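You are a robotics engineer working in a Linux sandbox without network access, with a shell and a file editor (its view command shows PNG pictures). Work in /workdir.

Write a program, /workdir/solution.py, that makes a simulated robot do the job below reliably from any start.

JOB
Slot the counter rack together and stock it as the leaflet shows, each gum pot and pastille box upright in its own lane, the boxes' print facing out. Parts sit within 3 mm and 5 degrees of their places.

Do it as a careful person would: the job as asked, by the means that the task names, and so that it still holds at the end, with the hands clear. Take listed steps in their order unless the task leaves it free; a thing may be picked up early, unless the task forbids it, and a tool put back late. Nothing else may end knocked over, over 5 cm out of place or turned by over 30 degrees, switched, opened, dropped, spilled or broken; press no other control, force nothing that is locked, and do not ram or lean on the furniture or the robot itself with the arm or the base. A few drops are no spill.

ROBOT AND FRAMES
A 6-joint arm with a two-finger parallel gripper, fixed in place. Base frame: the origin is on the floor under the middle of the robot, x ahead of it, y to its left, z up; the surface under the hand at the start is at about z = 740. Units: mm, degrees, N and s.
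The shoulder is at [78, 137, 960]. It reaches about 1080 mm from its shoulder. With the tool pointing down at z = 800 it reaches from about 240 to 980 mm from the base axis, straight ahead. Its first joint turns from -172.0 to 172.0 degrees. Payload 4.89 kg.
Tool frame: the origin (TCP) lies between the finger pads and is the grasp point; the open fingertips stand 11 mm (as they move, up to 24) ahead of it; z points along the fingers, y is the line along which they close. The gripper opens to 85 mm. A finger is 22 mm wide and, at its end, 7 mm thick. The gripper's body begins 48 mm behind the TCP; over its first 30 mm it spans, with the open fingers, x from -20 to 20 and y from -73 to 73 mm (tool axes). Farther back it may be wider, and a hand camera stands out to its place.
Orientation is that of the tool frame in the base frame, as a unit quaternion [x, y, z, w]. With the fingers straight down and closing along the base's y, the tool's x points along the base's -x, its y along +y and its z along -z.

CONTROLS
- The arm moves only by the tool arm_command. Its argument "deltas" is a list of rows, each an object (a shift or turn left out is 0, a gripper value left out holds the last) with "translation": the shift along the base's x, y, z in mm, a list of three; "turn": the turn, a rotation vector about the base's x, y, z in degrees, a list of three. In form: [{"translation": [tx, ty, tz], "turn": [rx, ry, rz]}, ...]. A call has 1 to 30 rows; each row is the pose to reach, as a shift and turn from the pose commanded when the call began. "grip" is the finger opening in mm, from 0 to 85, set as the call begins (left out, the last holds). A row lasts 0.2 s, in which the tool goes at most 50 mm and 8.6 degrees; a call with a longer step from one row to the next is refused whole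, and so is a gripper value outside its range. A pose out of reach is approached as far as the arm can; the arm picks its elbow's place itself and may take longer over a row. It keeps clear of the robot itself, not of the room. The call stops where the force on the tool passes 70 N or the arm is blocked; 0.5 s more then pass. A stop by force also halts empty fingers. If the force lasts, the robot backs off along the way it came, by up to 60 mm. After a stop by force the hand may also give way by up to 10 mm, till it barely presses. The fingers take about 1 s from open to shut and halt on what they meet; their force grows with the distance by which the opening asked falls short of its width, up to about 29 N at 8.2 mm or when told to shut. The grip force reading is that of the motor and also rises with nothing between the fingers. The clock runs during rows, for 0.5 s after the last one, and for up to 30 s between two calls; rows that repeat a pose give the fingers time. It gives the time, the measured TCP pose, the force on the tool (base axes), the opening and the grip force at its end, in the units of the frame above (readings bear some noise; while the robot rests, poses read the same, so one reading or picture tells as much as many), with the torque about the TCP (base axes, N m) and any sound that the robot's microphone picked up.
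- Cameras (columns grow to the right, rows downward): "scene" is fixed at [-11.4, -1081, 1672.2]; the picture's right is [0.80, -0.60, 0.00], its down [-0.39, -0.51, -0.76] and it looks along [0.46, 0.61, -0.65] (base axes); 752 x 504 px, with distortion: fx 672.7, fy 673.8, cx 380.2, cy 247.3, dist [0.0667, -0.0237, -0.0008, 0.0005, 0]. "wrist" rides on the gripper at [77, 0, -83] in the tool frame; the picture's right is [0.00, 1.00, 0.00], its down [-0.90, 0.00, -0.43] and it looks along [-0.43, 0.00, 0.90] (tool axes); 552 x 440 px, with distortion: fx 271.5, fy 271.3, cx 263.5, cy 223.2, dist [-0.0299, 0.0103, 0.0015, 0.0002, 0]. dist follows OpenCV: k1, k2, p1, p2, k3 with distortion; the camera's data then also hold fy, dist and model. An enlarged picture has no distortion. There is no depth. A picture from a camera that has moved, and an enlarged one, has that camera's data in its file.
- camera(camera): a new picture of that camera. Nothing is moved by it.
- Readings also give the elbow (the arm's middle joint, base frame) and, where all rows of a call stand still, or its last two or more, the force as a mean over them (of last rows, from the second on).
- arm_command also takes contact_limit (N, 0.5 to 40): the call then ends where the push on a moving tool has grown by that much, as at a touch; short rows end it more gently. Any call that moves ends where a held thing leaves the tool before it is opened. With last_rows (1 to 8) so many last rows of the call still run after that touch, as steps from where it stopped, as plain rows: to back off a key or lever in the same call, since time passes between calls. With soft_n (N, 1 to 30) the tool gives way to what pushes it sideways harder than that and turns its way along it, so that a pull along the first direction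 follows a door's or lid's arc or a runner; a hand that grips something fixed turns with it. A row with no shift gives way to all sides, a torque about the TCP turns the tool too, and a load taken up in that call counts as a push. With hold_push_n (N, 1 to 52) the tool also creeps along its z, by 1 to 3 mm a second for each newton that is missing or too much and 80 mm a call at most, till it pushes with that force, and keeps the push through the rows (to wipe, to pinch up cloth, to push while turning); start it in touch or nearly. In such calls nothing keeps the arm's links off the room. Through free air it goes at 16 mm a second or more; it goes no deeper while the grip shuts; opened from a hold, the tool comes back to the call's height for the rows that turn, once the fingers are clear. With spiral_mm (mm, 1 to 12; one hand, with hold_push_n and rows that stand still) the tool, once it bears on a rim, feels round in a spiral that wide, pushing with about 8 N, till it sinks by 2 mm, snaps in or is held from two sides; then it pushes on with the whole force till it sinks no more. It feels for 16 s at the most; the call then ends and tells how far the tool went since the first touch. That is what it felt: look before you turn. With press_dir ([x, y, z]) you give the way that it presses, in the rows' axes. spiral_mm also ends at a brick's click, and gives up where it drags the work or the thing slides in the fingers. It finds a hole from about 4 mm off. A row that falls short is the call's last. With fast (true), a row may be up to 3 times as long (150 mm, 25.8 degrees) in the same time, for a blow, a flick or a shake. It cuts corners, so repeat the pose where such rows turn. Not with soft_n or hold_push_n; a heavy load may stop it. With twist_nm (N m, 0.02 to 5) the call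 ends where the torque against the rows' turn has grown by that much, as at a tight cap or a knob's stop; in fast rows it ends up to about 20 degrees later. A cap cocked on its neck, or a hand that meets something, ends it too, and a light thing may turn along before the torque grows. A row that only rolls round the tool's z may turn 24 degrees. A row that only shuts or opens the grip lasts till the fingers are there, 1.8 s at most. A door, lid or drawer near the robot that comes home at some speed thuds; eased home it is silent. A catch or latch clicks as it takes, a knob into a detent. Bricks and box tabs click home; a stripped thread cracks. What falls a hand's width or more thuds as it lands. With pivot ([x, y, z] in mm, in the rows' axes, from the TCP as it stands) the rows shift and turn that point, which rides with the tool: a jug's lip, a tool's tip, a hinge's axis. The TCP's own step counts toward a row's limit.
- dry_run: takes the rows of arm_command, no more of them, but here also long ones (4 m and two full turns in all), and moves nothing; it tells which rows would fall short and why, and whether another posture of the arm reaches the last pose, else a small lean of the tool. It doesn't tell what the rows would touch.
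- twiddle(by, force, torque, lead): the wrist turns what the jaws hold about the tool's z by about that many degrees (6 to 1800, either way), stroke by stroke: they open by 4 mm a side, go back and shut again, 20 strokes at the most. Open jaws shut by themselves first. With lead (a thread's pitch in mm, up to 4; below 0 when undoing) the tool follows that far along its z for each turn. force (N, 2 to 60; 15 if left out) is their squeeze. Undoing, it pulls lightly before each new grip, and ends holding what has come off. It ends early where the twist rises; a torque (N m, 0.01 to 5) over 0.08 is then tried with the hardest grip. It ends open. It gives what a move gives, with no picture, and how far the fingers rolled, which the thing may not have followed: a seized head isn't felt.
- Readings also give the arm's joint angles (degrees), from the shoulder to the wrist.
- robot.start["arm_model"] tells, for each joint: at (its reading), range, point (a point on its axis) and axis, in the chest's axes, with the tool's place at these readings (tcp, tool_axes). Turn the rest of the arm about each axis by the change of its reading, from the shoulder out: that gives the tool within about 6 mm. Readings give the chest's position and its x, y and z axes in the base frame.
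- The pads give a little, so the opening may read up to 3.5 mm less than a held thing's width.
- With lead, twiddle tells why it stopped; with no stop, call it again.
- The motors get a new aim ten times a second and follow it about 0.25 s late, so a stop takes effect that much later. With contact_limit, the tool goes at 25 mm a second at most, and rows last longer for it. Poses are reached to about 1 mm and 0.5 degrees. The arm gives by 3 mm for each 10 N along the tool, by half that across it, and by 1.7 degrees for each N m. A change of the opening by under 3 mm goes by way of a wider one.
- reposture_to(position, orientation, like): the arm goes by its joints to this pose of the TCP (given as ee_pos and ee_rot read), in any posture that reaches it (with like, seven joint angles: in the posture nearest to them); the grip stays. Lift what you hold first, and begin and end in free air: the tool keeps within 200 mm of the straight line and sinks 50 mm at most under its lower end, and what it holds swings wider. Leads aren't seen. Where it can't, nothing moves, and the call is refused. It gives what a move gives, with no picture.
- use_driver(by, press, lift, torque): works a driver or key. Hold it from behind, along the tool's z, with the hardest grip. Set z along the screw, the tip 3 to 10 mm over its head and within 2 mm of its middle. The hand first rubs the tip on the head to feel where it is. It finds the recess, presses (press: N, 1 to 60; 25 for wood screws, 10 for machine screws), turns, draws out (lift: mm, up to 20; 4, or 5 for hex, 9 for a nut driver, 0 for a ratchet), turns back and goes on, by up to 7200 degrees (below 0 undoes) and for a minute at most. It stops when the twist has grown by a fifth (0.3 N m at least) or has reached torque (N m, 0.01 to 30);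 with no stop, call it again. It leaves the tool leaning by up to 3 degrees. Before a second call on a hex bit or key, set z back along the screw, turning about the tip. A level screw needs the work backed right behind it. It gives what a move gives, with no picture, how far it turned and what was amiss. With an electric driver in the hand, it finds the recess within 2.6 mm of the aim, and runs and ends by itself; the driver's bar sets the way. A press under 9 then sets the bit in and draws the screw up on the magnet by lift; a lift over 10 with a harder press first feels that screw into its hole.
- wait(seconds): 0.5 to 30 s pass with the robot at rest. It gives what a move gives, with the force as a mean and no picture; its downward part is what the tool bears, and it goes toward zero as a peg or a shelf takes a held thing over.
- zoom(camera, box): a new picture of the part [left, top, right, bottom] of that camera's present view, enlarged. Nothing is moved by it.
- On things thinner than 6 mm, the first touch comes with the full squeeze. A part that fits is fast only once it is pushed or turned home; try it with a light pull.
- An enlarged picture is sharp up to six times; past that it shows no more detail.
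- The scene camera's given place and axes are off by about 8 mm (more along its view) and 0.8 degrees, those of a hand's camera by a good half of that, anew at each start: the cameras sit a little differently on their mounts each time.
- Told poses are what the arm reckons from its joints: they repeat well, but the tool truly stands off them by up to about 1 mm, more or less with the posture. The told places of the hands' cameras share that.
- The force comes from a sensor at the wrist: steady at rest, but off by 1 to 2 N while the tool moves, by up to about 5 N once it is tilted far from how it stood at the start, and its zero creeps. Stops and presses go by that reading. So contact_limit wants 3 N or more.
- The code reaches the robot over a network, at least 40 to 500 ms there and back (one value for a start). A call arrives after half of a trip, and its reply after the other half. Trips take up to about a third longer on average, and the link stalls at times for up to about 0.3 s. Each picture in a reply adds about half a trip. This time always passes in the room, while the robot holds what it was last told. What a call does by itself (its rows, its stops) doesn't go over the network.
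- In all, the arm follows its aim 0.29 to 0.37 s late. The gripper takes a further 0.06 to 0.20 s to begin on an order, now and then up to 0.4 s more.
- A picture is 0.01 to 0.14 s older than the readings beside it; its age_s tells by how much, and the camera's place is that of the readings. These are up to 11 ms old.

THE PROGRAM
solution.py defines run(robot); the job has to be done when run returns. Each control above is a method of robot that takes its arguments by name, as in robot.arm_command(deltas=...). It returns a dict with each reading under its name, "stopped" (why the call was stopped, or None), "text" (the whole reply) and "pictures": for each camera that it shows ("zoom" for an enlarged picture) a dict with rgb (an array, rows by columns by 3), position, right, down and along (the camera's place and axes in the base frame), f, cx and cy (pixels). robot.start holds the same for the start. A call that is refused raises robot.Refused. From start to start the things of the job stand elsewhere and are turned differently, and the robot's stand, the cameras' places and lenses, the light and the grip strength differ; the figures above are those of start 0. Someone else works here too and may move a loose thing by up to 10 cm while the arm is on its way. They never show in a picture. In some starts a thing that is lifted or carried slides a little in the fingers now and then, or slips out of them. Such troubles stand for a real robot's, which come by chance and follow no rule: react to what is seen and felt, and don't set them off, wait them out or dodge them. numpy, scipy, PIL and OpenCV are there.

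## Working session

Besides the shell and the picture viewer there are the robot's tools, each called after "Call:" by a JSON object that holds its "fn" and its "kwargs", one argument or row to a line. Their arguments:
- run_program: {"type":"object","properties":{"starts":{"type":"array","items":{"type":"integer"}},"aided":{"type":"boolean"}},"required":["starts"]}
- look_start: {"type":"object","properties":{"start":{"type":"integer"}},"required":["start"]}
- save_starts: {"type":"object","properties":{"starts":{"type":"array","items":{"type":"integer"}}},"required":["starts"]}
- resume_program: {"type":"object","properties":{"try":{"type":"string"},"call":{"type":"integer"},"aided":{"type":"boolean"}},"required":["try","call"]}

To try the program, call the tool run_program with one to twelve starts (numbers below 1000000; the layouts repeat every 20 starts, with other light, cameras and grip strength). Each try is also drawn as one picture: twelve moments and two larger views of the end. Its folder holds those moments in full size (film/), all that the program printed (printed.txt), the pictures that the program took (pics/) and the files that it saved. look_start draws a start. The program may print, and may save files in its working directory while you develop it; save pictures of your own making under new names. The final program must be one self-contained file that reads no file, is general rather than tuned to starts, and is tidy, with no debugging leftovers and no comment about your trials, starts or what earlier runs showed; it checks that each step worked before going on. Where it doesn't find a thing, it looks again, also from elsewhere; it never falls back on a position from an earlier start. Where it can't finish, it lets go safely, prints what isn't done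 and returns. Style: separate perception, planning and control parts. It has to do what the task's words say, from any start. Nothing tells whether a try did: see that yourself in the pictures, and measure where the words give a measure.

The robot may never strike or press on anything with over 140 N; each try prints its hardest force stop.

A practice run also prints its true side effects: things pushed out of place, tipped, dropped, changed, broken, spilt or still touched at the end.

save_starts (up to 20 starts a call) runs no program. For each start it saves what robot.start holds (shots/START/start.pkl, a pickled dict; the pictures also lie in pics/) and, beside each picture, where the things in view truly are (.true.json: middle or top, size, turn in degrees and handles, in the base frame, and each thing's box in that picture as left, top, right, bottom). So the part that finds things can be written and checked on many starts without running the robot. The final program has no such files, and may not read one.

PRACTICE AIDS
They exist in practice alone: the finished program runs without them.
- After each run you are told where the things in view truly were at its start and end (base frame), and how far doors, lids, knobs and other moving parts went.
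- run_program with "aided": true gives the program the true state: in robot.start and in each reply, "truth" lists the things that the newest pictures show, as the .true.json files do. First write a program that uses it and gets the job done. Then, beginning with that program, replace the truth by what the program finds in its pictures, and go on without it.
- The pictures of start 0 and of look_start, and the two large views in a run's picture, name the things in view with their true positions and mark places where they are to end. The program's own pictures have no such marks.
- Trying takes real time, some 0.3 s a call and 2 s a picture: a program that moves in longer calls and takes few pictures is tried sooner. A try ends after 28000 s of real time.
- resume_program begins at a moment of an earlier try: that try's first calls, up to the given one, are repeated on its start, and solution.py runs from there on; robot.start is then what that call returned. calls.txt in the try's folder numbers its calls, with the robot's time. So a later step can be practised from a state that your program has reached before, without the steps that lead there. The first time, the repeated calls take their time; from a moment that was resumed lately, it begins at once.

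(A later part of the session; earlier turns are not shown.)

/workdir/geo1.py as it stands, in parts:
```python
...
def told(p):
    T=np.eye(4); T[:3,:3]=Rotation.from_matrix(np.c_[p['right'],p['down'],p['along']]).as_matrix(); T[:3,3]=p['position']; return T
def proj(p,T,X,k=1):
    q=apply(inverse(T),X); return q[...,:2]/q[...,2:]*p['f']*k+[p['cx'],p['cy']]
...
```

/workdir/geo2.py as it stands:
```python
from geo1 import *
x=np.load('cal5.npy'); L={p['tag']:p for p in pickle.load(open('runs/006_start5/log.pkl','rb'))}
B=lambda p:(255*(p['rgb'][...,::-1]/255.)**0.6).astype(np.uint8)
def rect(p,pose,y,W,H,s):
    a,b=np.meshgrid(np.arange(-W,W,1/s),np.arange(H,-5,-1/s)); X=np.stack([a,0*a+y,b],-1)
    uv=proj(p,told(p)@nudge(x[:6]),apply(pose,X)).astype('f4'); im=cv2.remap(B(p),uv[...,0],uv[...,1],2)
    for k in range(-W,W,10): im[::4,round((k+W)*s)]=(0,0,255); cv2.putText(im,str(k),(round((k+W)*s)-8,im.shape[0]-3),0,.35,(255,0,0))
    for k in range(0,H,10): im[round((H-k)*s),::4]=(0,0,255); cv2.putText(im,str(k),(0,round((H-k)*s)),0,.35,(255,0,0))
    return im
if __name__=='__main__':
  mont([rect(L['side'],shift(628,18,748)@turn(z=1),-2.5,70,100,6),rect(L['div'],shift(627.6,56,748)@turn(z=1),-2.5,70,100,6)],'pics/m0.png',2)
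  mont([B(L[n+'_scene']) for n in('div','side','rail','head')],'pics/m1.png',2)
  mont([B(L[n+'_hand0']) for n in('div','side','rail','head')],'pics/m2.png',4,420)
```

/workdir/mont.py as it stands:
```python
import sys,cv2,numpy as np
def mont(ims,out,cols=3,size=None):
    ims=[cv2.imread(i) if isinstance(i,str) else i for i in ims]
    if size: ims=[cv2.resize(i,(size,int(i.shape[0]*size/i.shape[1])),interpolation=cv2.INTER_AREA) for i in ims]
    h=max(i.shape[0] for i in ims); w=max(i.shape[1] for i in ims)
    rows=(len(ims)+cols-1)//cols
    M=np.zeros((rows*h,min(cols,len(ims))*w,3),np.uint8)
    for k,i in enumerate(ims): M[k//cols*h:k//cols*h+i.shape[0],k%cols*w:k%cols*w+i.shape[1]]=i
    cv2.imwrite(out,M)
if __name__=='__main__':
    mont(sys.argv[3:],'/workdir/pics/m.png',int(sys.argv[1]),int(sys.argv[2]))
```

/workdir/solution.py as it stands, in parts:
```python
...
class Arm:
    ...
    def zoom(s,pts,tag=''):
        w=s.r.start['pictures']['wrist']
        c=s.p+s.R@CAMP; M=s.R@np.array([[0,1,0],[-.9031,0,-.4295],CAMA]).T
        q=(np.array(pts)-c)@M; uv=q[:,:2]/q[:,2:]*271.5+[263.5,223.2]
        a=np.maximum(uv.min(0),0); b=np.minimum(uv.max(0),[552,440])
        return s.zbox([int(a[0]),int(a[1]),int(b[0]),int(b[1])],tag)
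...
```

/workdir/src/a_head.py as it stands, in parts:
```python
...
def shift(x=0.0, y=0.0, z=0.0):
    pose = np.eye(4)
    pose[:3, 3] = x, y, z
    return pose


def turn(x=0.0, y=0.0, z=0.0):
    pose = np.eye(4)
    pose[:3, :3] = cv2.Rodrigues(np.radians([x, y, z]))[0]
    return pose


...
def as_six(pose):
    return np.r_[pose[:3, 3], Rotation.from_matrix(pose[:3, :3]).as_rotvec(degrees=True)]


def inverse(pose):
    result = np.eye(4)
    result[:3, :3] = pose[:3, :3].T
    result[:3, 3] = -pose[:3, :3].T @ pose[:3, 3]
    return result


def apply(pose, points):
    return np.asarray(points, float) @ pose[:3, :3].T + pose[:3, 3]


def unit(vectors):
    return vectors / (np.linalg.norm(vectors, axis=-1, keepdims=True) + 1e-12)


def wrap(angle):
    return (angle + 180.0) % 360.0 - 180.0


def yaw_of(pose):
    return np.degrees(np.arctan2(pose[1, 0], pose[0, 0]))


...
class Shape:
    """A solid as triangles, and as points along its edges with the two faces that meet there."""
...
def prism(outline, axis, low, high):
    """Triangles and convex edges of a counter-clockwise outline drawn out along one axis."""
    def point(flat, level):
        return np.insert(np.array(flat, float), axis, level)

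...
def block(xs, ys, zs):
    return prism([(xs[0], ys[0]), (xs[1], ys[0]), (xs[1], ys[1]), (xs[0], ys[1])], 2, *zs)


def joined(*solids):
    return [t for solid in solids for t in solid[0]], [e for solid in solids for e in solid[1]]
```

View /workdir/pics/m0.png

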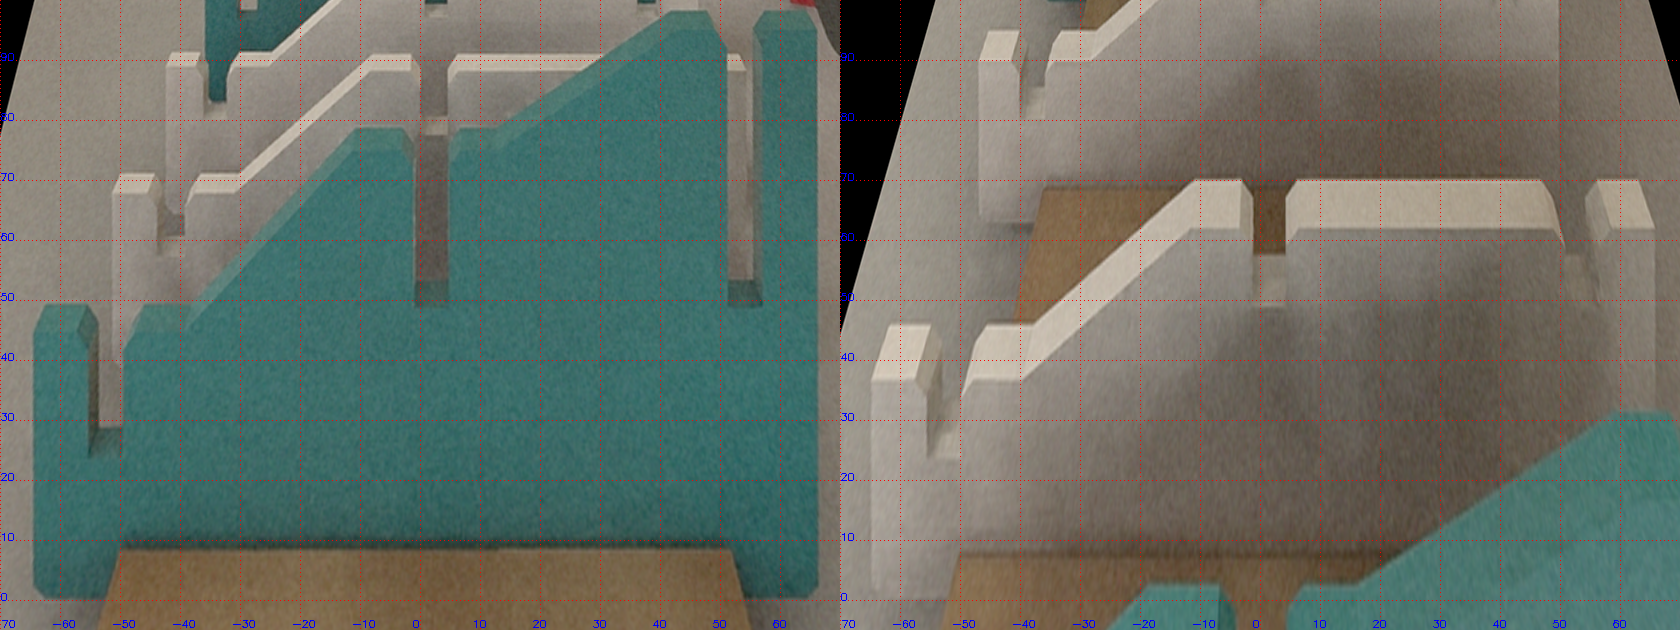

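View /workdir/pics/m1.png

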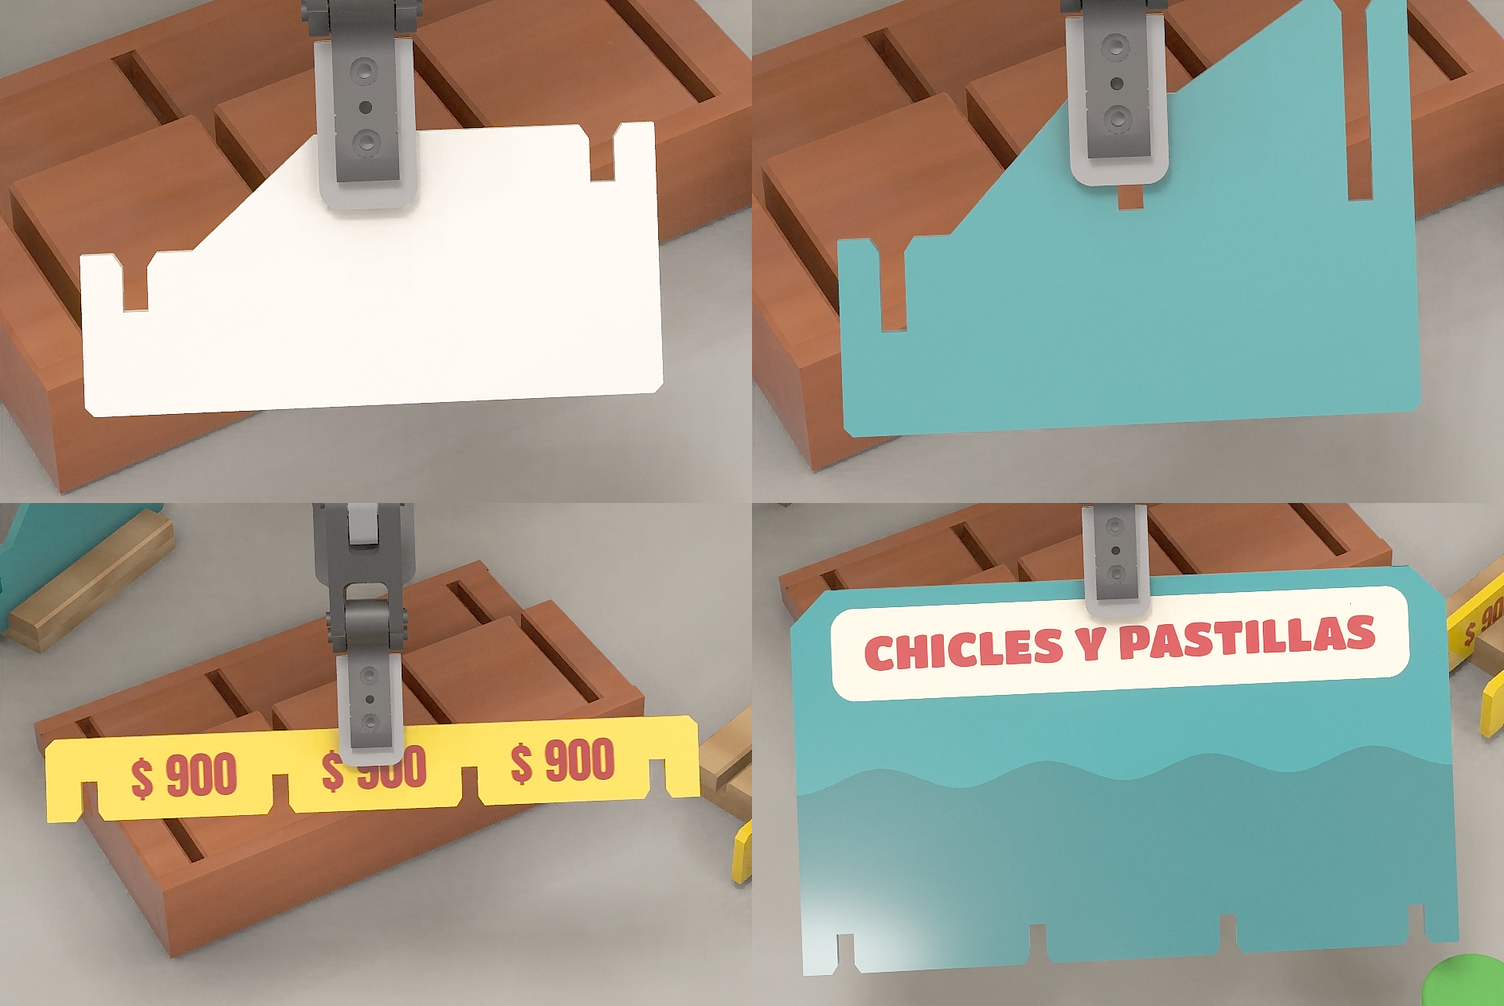

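View /workdir/pics/m2.png

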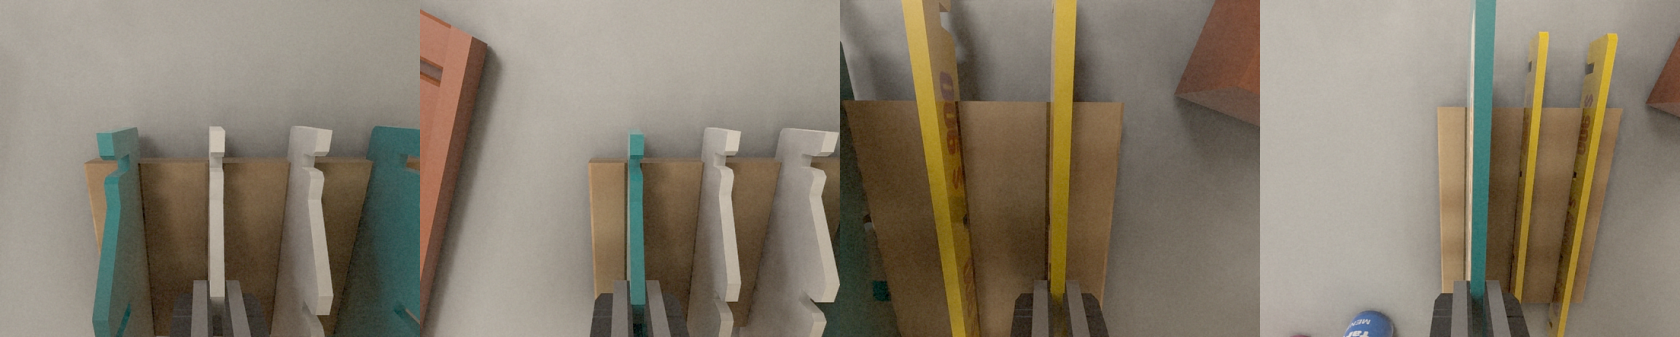

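```bash
cd /workdir; cat > geo3.py <<'EOF'
from geo2 import *
for n,W in(('div',130),('side',130),('rail',224),('head',224)):
    p=L[n+'_scene']; T=np.eye(4); T[:3,:3]=Rotation.from_quat(p['ee'][1]).as_matrix(); T[:3,3]=p['ee'][0]
    a,b=np.meshgrid(np.arange(-150,150,.1),np.arange(-30,160,.1)); uv=proj(p,told(p),apply(T,np.stack([a,0*a,b],-1))).astype('f4')
    im=cv2.GaussianBlur(cv2.remap(p['rgb'],uv[...,0],uv[...,1],1).astype('f4'),(0,0),1.5); R,G,Bl=im.transpose(2,0,1)
    m={'div':Bl>170,'side':G-R>20,'head':G-R>12,'rail':(G-Bl>85)}[n]
    c=max(cv2.findContours(m.astype('u1'),0,1)[0],key=cv2.contourArea)
    q=cv2.approxPolyDP(c,4,True)[:,0]*[.1,-.1]+[-150,30]
    ang=cv2.minAreaRect(c)[2]; ang=(ang+45)%90-45; q=q@turn(z=ang)[:2,:2].T; s=W/np.ptp(q[:,0]); q*=s; q[:,0]-=q[:,0].min()+W/2; q[:,1]-=q[:,1].min()
    print(n,round(s,3),' '.join('%.1f,%.1f'%tuple(v) for v in q))
EOF
python3 geo3.py
cat > col.py <<'EOF'
from geo1 import *
import json
rows=[]
for i in range(20):
    s=pickle.load(open(f'shots/{i}/start.pkl','rb')); im=s['pictures']['wrist']['rgb'][:260].reshape(-1,3).astype(float)
    sat=1-im.min(1)/(im.max(1)+1); print(i,np.median(im[(sat<.3)&(im.max(1)>50)],0),end=';')
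    rows.append(s['pictures']['wrist']['rgb'][...,::-1])
mont(rows,'pics/m.png',5,380)
EOF
python3 col.py
```

```text
div 0.998 -65.0,60.8 -65.0,2.1 -63.0,0.0 63.1,0.0 65.0,2.0 64.9,36.0 57.9,36.1 55.8,32.8 55.9,23.3 50.4,23.0 49.9,33.1 47.8,36.1 39.6,36.3 12.7,59.9 12.0,51.2 11.6,50.2 11.2,51.0 10.5,45.9 9.4,44.0 6.6,42.0 -1.7,41.6 -8.1,41.9 -11.3,44.8 -12.2,60.9 -47.9,61.0 -50.1,57.9 -50.1,48.1 -55.7,47.9 -56.0,58.0 -58.0,61.0
side 0.998 -65.0,92.9 -64.9,2.0 -63.1,0.1 62.7,0.0 65.0,1.9 64.8,44.1 58.0,44.3 55.9,41.3 56.0,23.7 55.3,23.2 50.6,23.3 50.1,24.2 50.0,40.9 48.2,43.8 39.5,44.5 12.5,73.1 12.3,58.9 11.5,56.3 10.1,54.7 8.2,53.9 2.1,53.6 1.7,48.2 -3.5,48.1 -4.0,48.5 -4.3,53.7 -7.7,54.6 -10.0,57.5 -10.3,73.7 -12.5,74.2 -42.1,93.9 -48.2,93.7 -50.1,90.8 -50.0,48.7 -50.4,48.1 -55.5,48.0 -55.9,90.7 -57.7,93.3
rail 0.997 -111.9,24.4 -112.0,0.9 -111.3,0.2 -102.2,0.4 -100.2,3.6 -100.3,13.3 -95.2,13.7 -94.5,12.8 -94.6,3.4 -93.0,0.7 -92.0,0.2 -37.8,0.1 -35.5,3.3 -35.5,13.2 -33.7,13.7 -29.9,13.3 -29.6,2.9 -27.2,0.1 27.1,0.1 29.5,3.4 29.8,13.6 35.1,13.4 35.1,3.3 36.7,0.7 38.0,0.0 92.3,0.1 94.5,3.3 94.6,13.1 98.0,13.7 100.0,13.1 99.9,4.0 102.3,0.3 111.3,0.1 112.0,0.7 111.9,24.9 109.3,27.8 108.1,28.3 12.5,28.1 12.1,20.4 12.5,20.1 13.8,21.2 14.7,21.2 17.1,19.1 17.8,17.6 17.2,15.1 13.8,11.3 14.4,10.4 15.4,11.8 17.4,11.8 17.9,11.1 17.7,9.5 14.5,6.5 11.9,8.2 10.6,10.1 11.1,12.7 14.6,16.4 14.5,17.4 13.1,16.3 10.4,16.2 6.7,14.6 4.6,12.7 1.8,12.5 2.0,9.9 2.7,10.0 3.3,11.5 5.8,11.0 5.5,8.4 3.8,7.2 1.7,7.0 -0.0,7.6 -1.6,10.1 -3.4,7.7 -5.5,7.0 -8.3,7.8 -9.9,10.4 -10.9,8.4 -12.2,7.4 -15.2,7.2 -16.8,8.0 -17.9,10.7 -17.7,19.0 -17.0,20.6 -15.7,21.6 -13.5,21.9 -10.9,21.3 -10.9,27.4 -11.9,28.1 -108.3,28.2 -110.2,26.8
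head 0.995 -111.5,118.4 -112.0,74.1 -111.4,0.4 -101.6,0.6 -99.5,4.6 -99.7,13.1 -99.3,13.6 -95.4,13.7 -94.4,13.0 -94.4,3.4 -91.9,0.2 -37.6,0.1 -35.1,3.7 -35.0,13.2 -30.3,13.6 -29.8,13.1 -29.8,3.6 -27.9,0.4 -26.9,0.0 27.3,0.0 29.7,3.4 29.6,12.9 31.2,13.5 34.9,13.1 35.1,3.6 37.5,0.0 91.7,0.3 92.8,0.8 94.1,3.0 94.4,13.3 95.3,13.9 99.2,13.9 100.3,13.1 100.1,4.5 102.1,0.9 102.8,0.4 111.6,0.5 112.0,116.9 111.3,118.9 99.7,129.9 94.4,130.3 34.7,130.1 11.6,129.5 11.6,123.9 12.4,123.4 89.8,123.3 93.3,122.7 96.8,119.6 97.9,116.5 98.0,99.4 97.4,97.0 96.1,95.0 94.5,93.6 91.3,92.4 -85.7,92.3 -93.1,92.8 -95.0,93.8 -97.6,97.0 -98.3,104.1 -97.8,118.1 -96.4,120.4 -93.6,122.5 -86.1,123.2 -12.2,123.3 -10.5,124.0 -10.4,129.4 -11.1,129.9 -98.6,130.3 -101.0,129.0
0 [122. 118. 105.];1 [141. 143. 137.];2 [152. 143. 126.];3 [140. 136. 127.];4 [152. 152. 134.];5 [109. 101.  90.];6 [112. 111. 100.];7 [115. 117. 112.];8 [106.  99.  90.];9 [113. 113. 110.];10 [155. 151. 149.];11 [117. 118. 113.];12 [115. 109. 101.];13 [158. 145. 127.];14 [119. 116. 111.];15 [148. 143. 132.];16 [110. 103.  94.];17 [125. 119. 110.];18 [130. 121. 107.];19 [141. 143. 142.];
```

View /workdir/pics/m.png

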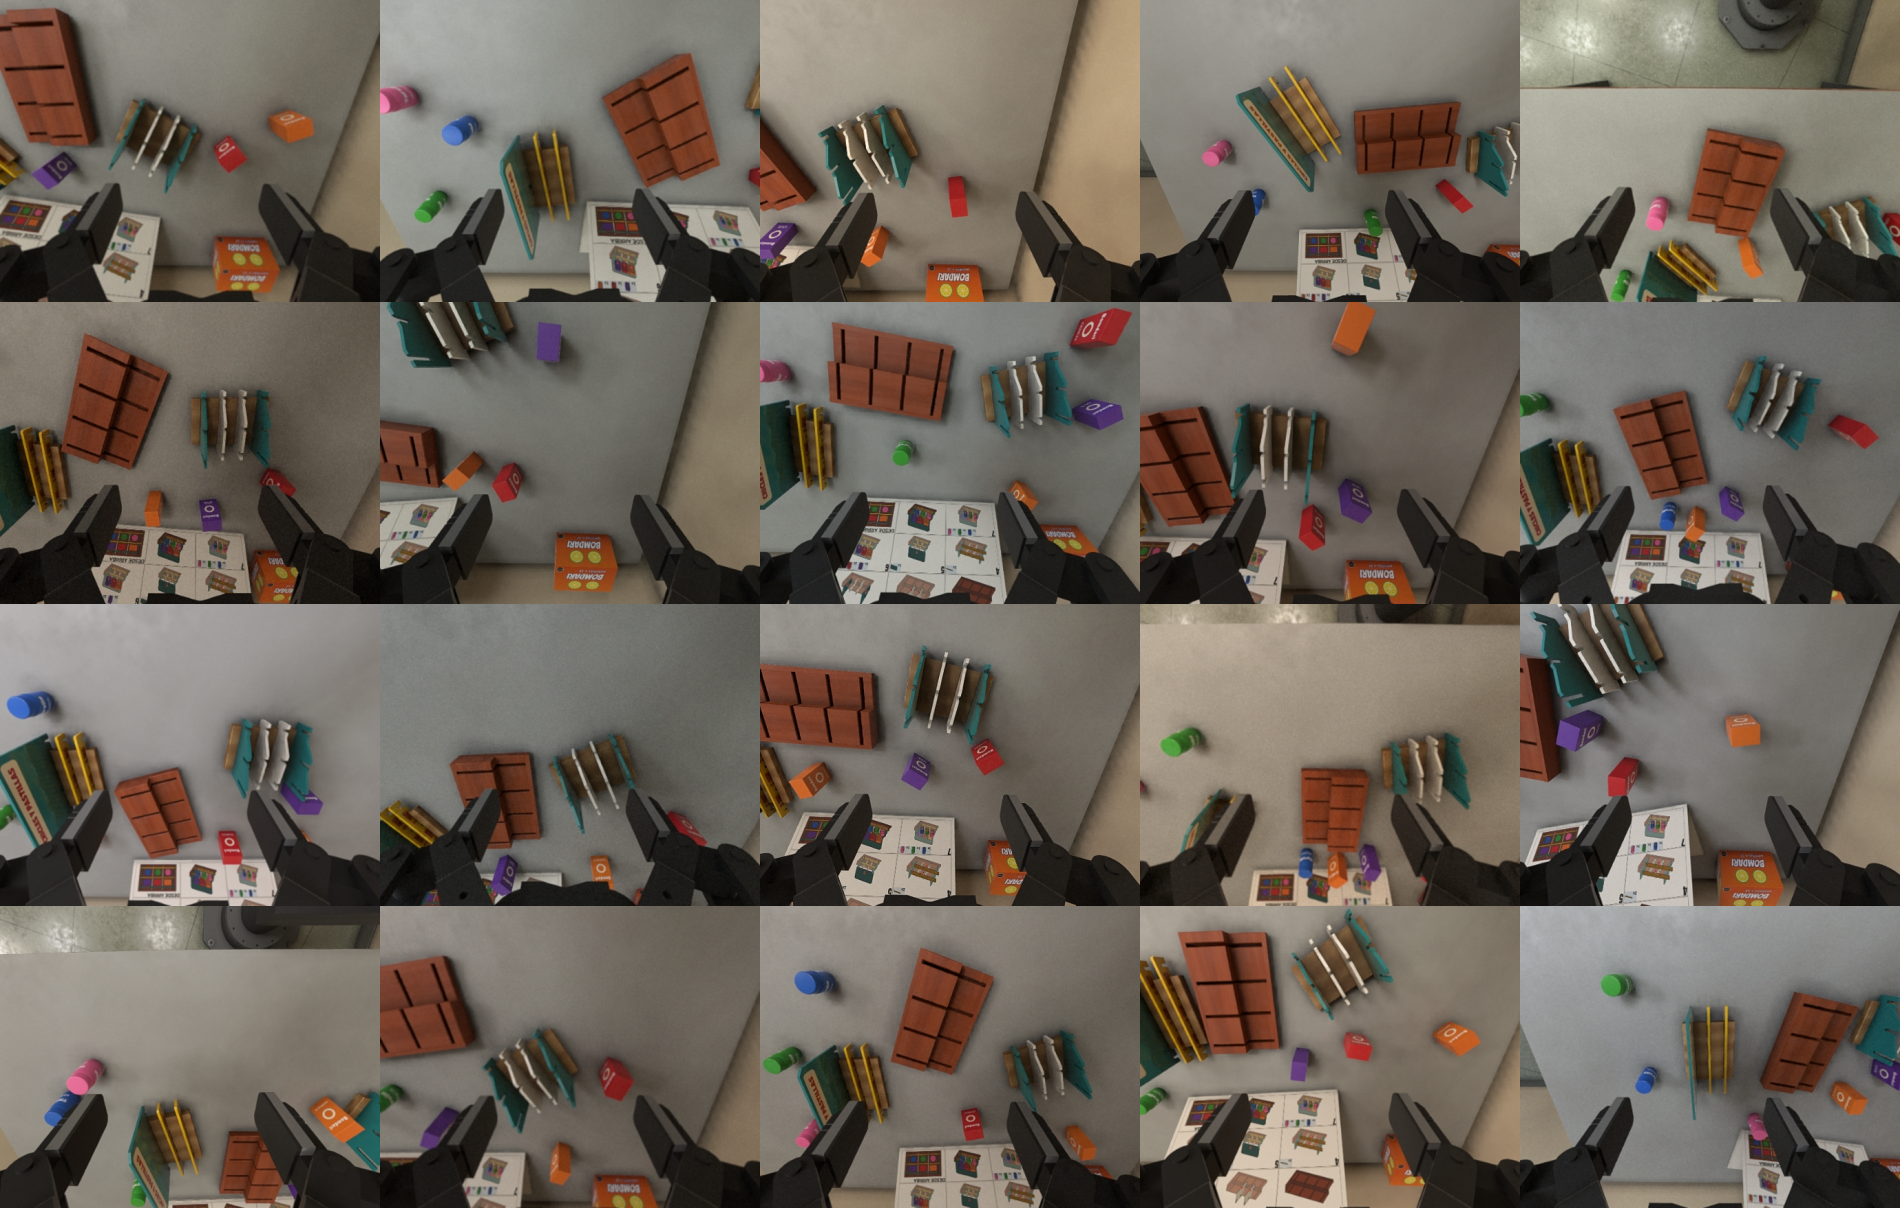

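```bash
cd /workdir
python3 - <<'EOF'
import pickle,cv2,numpy as np
p=pickle.load(open('/workdir/runs/003_start5/log.pkl','rb'))[8]['rgb'][::-1,::-1].copy()
H=cv2.getPerspectiveTransform(np.float32([[1147.5,960],[1578.5,991],[1571,1272],[1134,1232.5]])-np.float32([1104,886]),np.float32([[0,0],[944,0],[944,592],[0,592]]))
im=cv2.GaussianBlur(cv2.warpPerspective(p,H,(944,592)),(0,0),1.5)
for x in(-65,0,65):
  for y in (28,-28):
    s=(int((x+118)*4),int((74-y)*4)); m=np.zeros((594,946),'u1'); r=cv2.floodFill(im.copy(),m,s,0,(14,)*3,(14,)*3,cv2.FLOODFILL_FIXED_RANGE)[3]
    print((r[0]+r[2]/2)/4-118,74-(r[1]+r[3]/2)/4,r[2]/4,r[3]/4)
c=im[:,200:220].mean(1); print([round(74-i/4,1) for i in np.where(np.diff(((c[:,1]-c[:,2])>42)|(c[:,1]>c[:,0])))[0]])
EOF
cat > src/b_product.py <<'EOF'
# ================================================================ product
# The rack's frame lies under the middle of its base: x to the customer's right, y to the back.
# A plate's frame lies in the middle of its lower edge: x along it, z up.

TABLE_Z = 740.0
SLOT_XS = (-97.5, -32.5, 32.5, 97.5)
SLOT_FLOOR, LOW_TIER, HIGH_TIER, STEP_Y = 8.0, 18.0, 43.0, -5.0
FRONT_NOTCH, MIDDLE_NOTCH, BACK_NOTCH = -53.0, 3.0, 53.0
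GROOVE_PITCH, GROOVE_FLOOR, STAND_HEIGHT = 38.0, 8.0, 18.0


def notch(x, mouth, end):
    """Outline of a chamfered notch, in counter-clockwise order of the plate's outline."""
    s = np.sign(mouth - end)
    half = [(4.9 * s, mouth), (2.9 * s, mouth - 3 * s), (2.9 * s, end)]
    return [(x + dx, z) for dx, z in half] + [(x - dx, z) for dx, z in reversed(half)]


def upright_shape(front, middle, back):
    rise = [(42.5, back), (12.5, middle)] if back > middle else []
    outline = [(-65, 2), (-63, 0), (63, 0), (65, 2), (65, back), *notch(BACK_NOTCH, back, 48), *rise,
               *notch(MIDDLE_NOTCH, middle, 48), (-11.5, middle), (-39.5, front),
               *notch(FRONT_NOTCH, front, 23), (-65, front)]
    return Shape(*prism(outline, 1, -2.5, 2.5), spacing=2.0)


def crosspiece_shape(height, corner):
    outline = [(-112, 0), *(p for x in SLOT_XS for p in notch(x, 0, 13.5)), (112, 0), (112, height - corner),
               (112 - corner, height), (corner - 112, height), (-112, height - corner)]
    return Shape(*prism(outline, 1, -2.5, 2.5), spacing=2.0)


def base_shape():
    up, triangles, edges = (0, 0, 1), [], []
    walls = [-118] + [x + s * 3.9 for x in SLOT_XS for s in (-1, 1)] + [118]
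    for side, top in ((-1, LOW_TIER), (1, HIGH_TIER)):
        rim, end = side * 74, side * 65.6
        triangles += block((-118, 118), sorted((end, rim)), (0, top))[0]
        edges.append(((-118, rim, top), (118, rim, top), up, (0, side, 0)))
        for xs in zip(walls[::2], walls[1::2]):
            triangles += block(xs, sorted((STEP_Y, end)), (0, top))[0]
            if side > 0:
                edges.append(((xs[0], STEP_Y, top), (xs[1], STEP_Y, top), up, (0, -1, 0)))
        for s in (-1, 1):
            edges.append(((s * 118, rim, top), (s * 118, STEP_Y, top), up, (s, 0, 0)))
            edges += [((x + s * 2.85, end, top - 1), (x + s * 2.85, STEP_Y, top - 1), up, (-s, 0, 0))
                      for x in SLOT_XS]
        edges += [((x - 2.85, end, top), (x + 2.85, end, top), up, (0, -side, 0)) for x in SLOT_XS]
    return Shape(triangles, edges)


def pot_shape():
    angles = np.radians(np.arange(0, 360, 15))
    circle = np.c_[np.cos(angles), np.sin(angles)]
    return Shape(*joined(prism(20.1 * circle, 2, 1, 50), prism(19.1 * circle, 2, 54, 69.5)))


def stand_shape(length, width):
    return Shape(*block((-length / 2, length / 2), (-width / 2, width / 2), (0, STAND_HEIGHT)))


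SHAPES = {
    "base": base_shape(),
    "divider": upright_shape(36, 61, 61),
    "side panel": upright_shape(44, 74, 94),
    "rail": crosspiece_shape(28, 3),
    "header": crosspiece_shape(130, 12),
    "box": Shape(*block((-23, 23), (-16, 16), (0, 80))),
    "pot": pot_shape(),
    "panel stand": stand_shape(100, 158),
    "rail stand": stand_shape(150, 120),
}


EOF
cat > src/d_kin.py <<'EOF'
# ================================================================ planning

DOWN = turn(y=180)


class Kinematics:
    """Reach and wrist angle of the arm, in the posture that it has at the start."""

    ROLL_LIMIT = 166.0

    def __init__(self, start):
        model = start["arm_model"]
        points, axes = np.array(model["point"]), np.array(model["axis"])
        across = axes[1]

        def span(a, b):
            return np.linalg.norm(np.cross(points[b] - points[a], across))

        self.shoulder = points[0] + start["chest position"]
        self.length = span(1, 3) + span(3, 4)
        self.sideways = (points[5] - points[0]) @ across
        self.wrist = abs((points[6] - points[5]) @ axes[5])
        self.hand = (np.array(model["tcp"]) - points[5]) @ axes[6]

    def solve(self, pose):
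        """First joint's angle, last joint's angle, and the reach that is to spare."""
        along = pose[:3, 2]
        centre = pose[:3, 3] - self.hand * along - self.shoulder
        radius = max(np.hypot(*centre[:2]), self.sideways)
        swing = np.arctan2(centre[1], centre[0]) - np.arcsin(self.sideways / radius)
        ahead = np.array([np.cos(swing), np.sin(swing), 0])
        link = unit(np.cross(along, [-ahead[1], ahead[0], 0]))
        end = centre - self.wrist * link
        stretch = np.hypot(end @ ahead, end[2])
        roll = np.arctan2(np.cross(-link, pose[:3, 0]) @ along, -link @ pose[:3, 0])
        return np.degrees(swing), np.degrees(roll), min(self.length - stretch, stretch - 170, radius - 230)

    def reaches(self, pose, spare=8.0):
        _, roll, margin = self.solve(pose)
        return abs(roll) <= self.ROLL_LIMIT and margin >= spare

    def bearing(self, point):
        return np.degrees(np.arctan2(point[1] - self.shoulder[1], point[0] - self.shoulder[0]))

    def leaned(self, pose):
        """The pose with the fingers leaning outward as little as brings it within reach."""
        bearing = np.radians(self.bearing(pose[:3, 3]))
        for lean in range(0, 62, 2):
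            result = turn(lean * np.sin(bearing), -lean * np.cos(bearing)) @ pose
            result[:3, 3] = pose[:3, 3]
            if self.solve(result)[2] >= 8.0:
                return result
        return pose

    def line(self, start, goal, step, angle):
        """Poses from start to goal, turning the way round that the last joint allows."""
        def split(pose):
            axis = np.cross([0, 0, -1], pose[:3, 2])
            lean = unit(axis) * np.degrees(np.arctan2(np.linalg.norm(axis), -pose[2, 2]))
            return lean, yaw_of(turn(*-lean) @ pose @ DOWN)

        (lean0, yaw0), (lean1, yaw1) = split(start), split(goal)
        (swing0, roll0, _), (swing1, roll1, _) = self.solve(start), self.solve(goal)
        allowed = swing1 - swing0 - roll1 + roll0
        spin = allowed + wrap(yaw1 - yaw0 - allowed)
        way = goal[:3, 3] - start[:3, 3]
        count = int(max(np.linalg.norm(way) / step, (abs(spin) + np.linalg.norm(lean1 - lean0)) / angle)) + 1
        return [shift(*(start[:3, 3] + s * way)) @ turn(*(lean0 + s * (lean1 - lean0))) @ turn(z=yaw0 + s * spin) @ DOWN
                for s in np.arange(1, count + 1) / count]


EOF
cat > src/e_arm.py <<'EOF'
# ================================================================ control

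class Trouble(Exception):
    """A step did not work out as planned."""


class Arm:
    """Moves the tool to absolute poses and keeps track of the pose last commanded."""

    def __init__(self, robot):
        self.robot = robot
        self.kinematics = Kinematics(robot.start)
        self.reading = robot.start
        self.pose = self.measured()

    def measured(self):
        pose = shift(*self.reading["ee_pos"])
        pose[:3, :3] = Rotation.from_quat(self.reading["ee_rot"]).as_matrix()
        return pose

    @property
    def opening(self):
        return self.reading["grip_width"]

    def follow(self, poses, **options):
        """Goes through the poses; tells whether the last one was reached with no stop."""
        for first in range(0, len(poses), 30):
            part = poses[first:first + 30]
            rows = [{"translation": (p[:3, 3] - self.pose[:3, 3]).tolist(),
                     "turn": as_six(p @ inverse(self.pose))[3:].tolist()} for p in part]
            self.reading = self.robot.arm_command(deltas=rows, **options)
            error = as_six(inverse(part[-1]) @ self.measured())
            if self.reading["stopped"] or np.linalg.norm(error[:3]) > 8 or np.linalg.norm(error[3:]) > 3:
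                self.pose = self.measured()
                return False
            self.pose = part[-1]
        return True

    def move(self, *goals, step=45.0, angle=8.0, **options):
        poses = [self.pose]
        for goal in goals:
            poses += self.kinematics.line(poses[-1], goal, step, angle)
        return self.follow(poses[1:], **options)

    def grip(self, opening):
        self.follow([self.pose], grip=float(opening))
        return self.opening


EOF
cat src/a_head.py src/d_kin.py src/e_arm.py > solution.py; cat >> solution.py <<'EOF'
import pickle
def run(robot):
    a=Arm(robot); log=[]
    truth=list(robot.start['truth'])
    def z(box,tag,cam='wrist'):
        r=robot.zoom(camera=cam,box=box); p=dict(r['pictures']['zoom']); p['tag']=tag; p['tool']=a.measured(); p['open']=a.opening; p['truth']=r['truth']; p['box']=box; log.append(p)
    def mv(p):
        if not a.move(p): print('short',p[:3,3],a.reading['text'])
        q=a.reading['joint angles']; s=a.kinematics.solve(a.measured())
        if abs(q[0]-s[0])+abs(q[-1]-s[1])>1: print(q,s)
    for az in (-38,0,38):
        mv(turn(z=az)@shift(560,0,1180)@turn(y=5)@DOWN); z([0,0,552,440],'survey'); z([100,0,430,265],'survey2')
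    b=[t for t in truth if t['name']=='rack base'][0]; c=b['centre']; az=a.kinematics.bearing(c)-15
    for yaw in (120,0,-120):
        mv(shift(c[0],c[1],1000)@turn(z=az+yaw)@DOWN); z([125,50,405,275],'cal')
    mv(shift(c[0],c[1],1000)@turn(z=az)@shift(-170,0,-30)@turn(y=-20)@DOWN); z([125,50,405,275],'cal')
    t=min([t for t in truth if t['name']=='gum pot'],key=lambda t:np.hypot(*t['centre'][:2])); c=t['centre']
    mv(shift(c[0],c[1],960)@turn(z=a.kinematics.bearing(c))@shift(-190,0,0)@turn(y=-30)@DOWN); z([225,165,305,265],'pot')
    pickle.dump(dict(log=log,truth=truth,start={k:v for k,v in robot.start.items()}),open('log.pkl','wb'))
EOF
```

```text
-65.125 27.125 44.25 30.25
-64.875 -27.75 35.25 35.5
-0.125 27.0 44.25 30.5
-0.125 -27.875 36.25 36.25
64.75 27.0 45.0 31.0
64.875 -27.875 35.25 35.75
[np.float64(55.8), np.float64(51.0), np.float64(3.0), np.float64(-0.2), np.float64(-51.0), np.float64(-54.5)]
```

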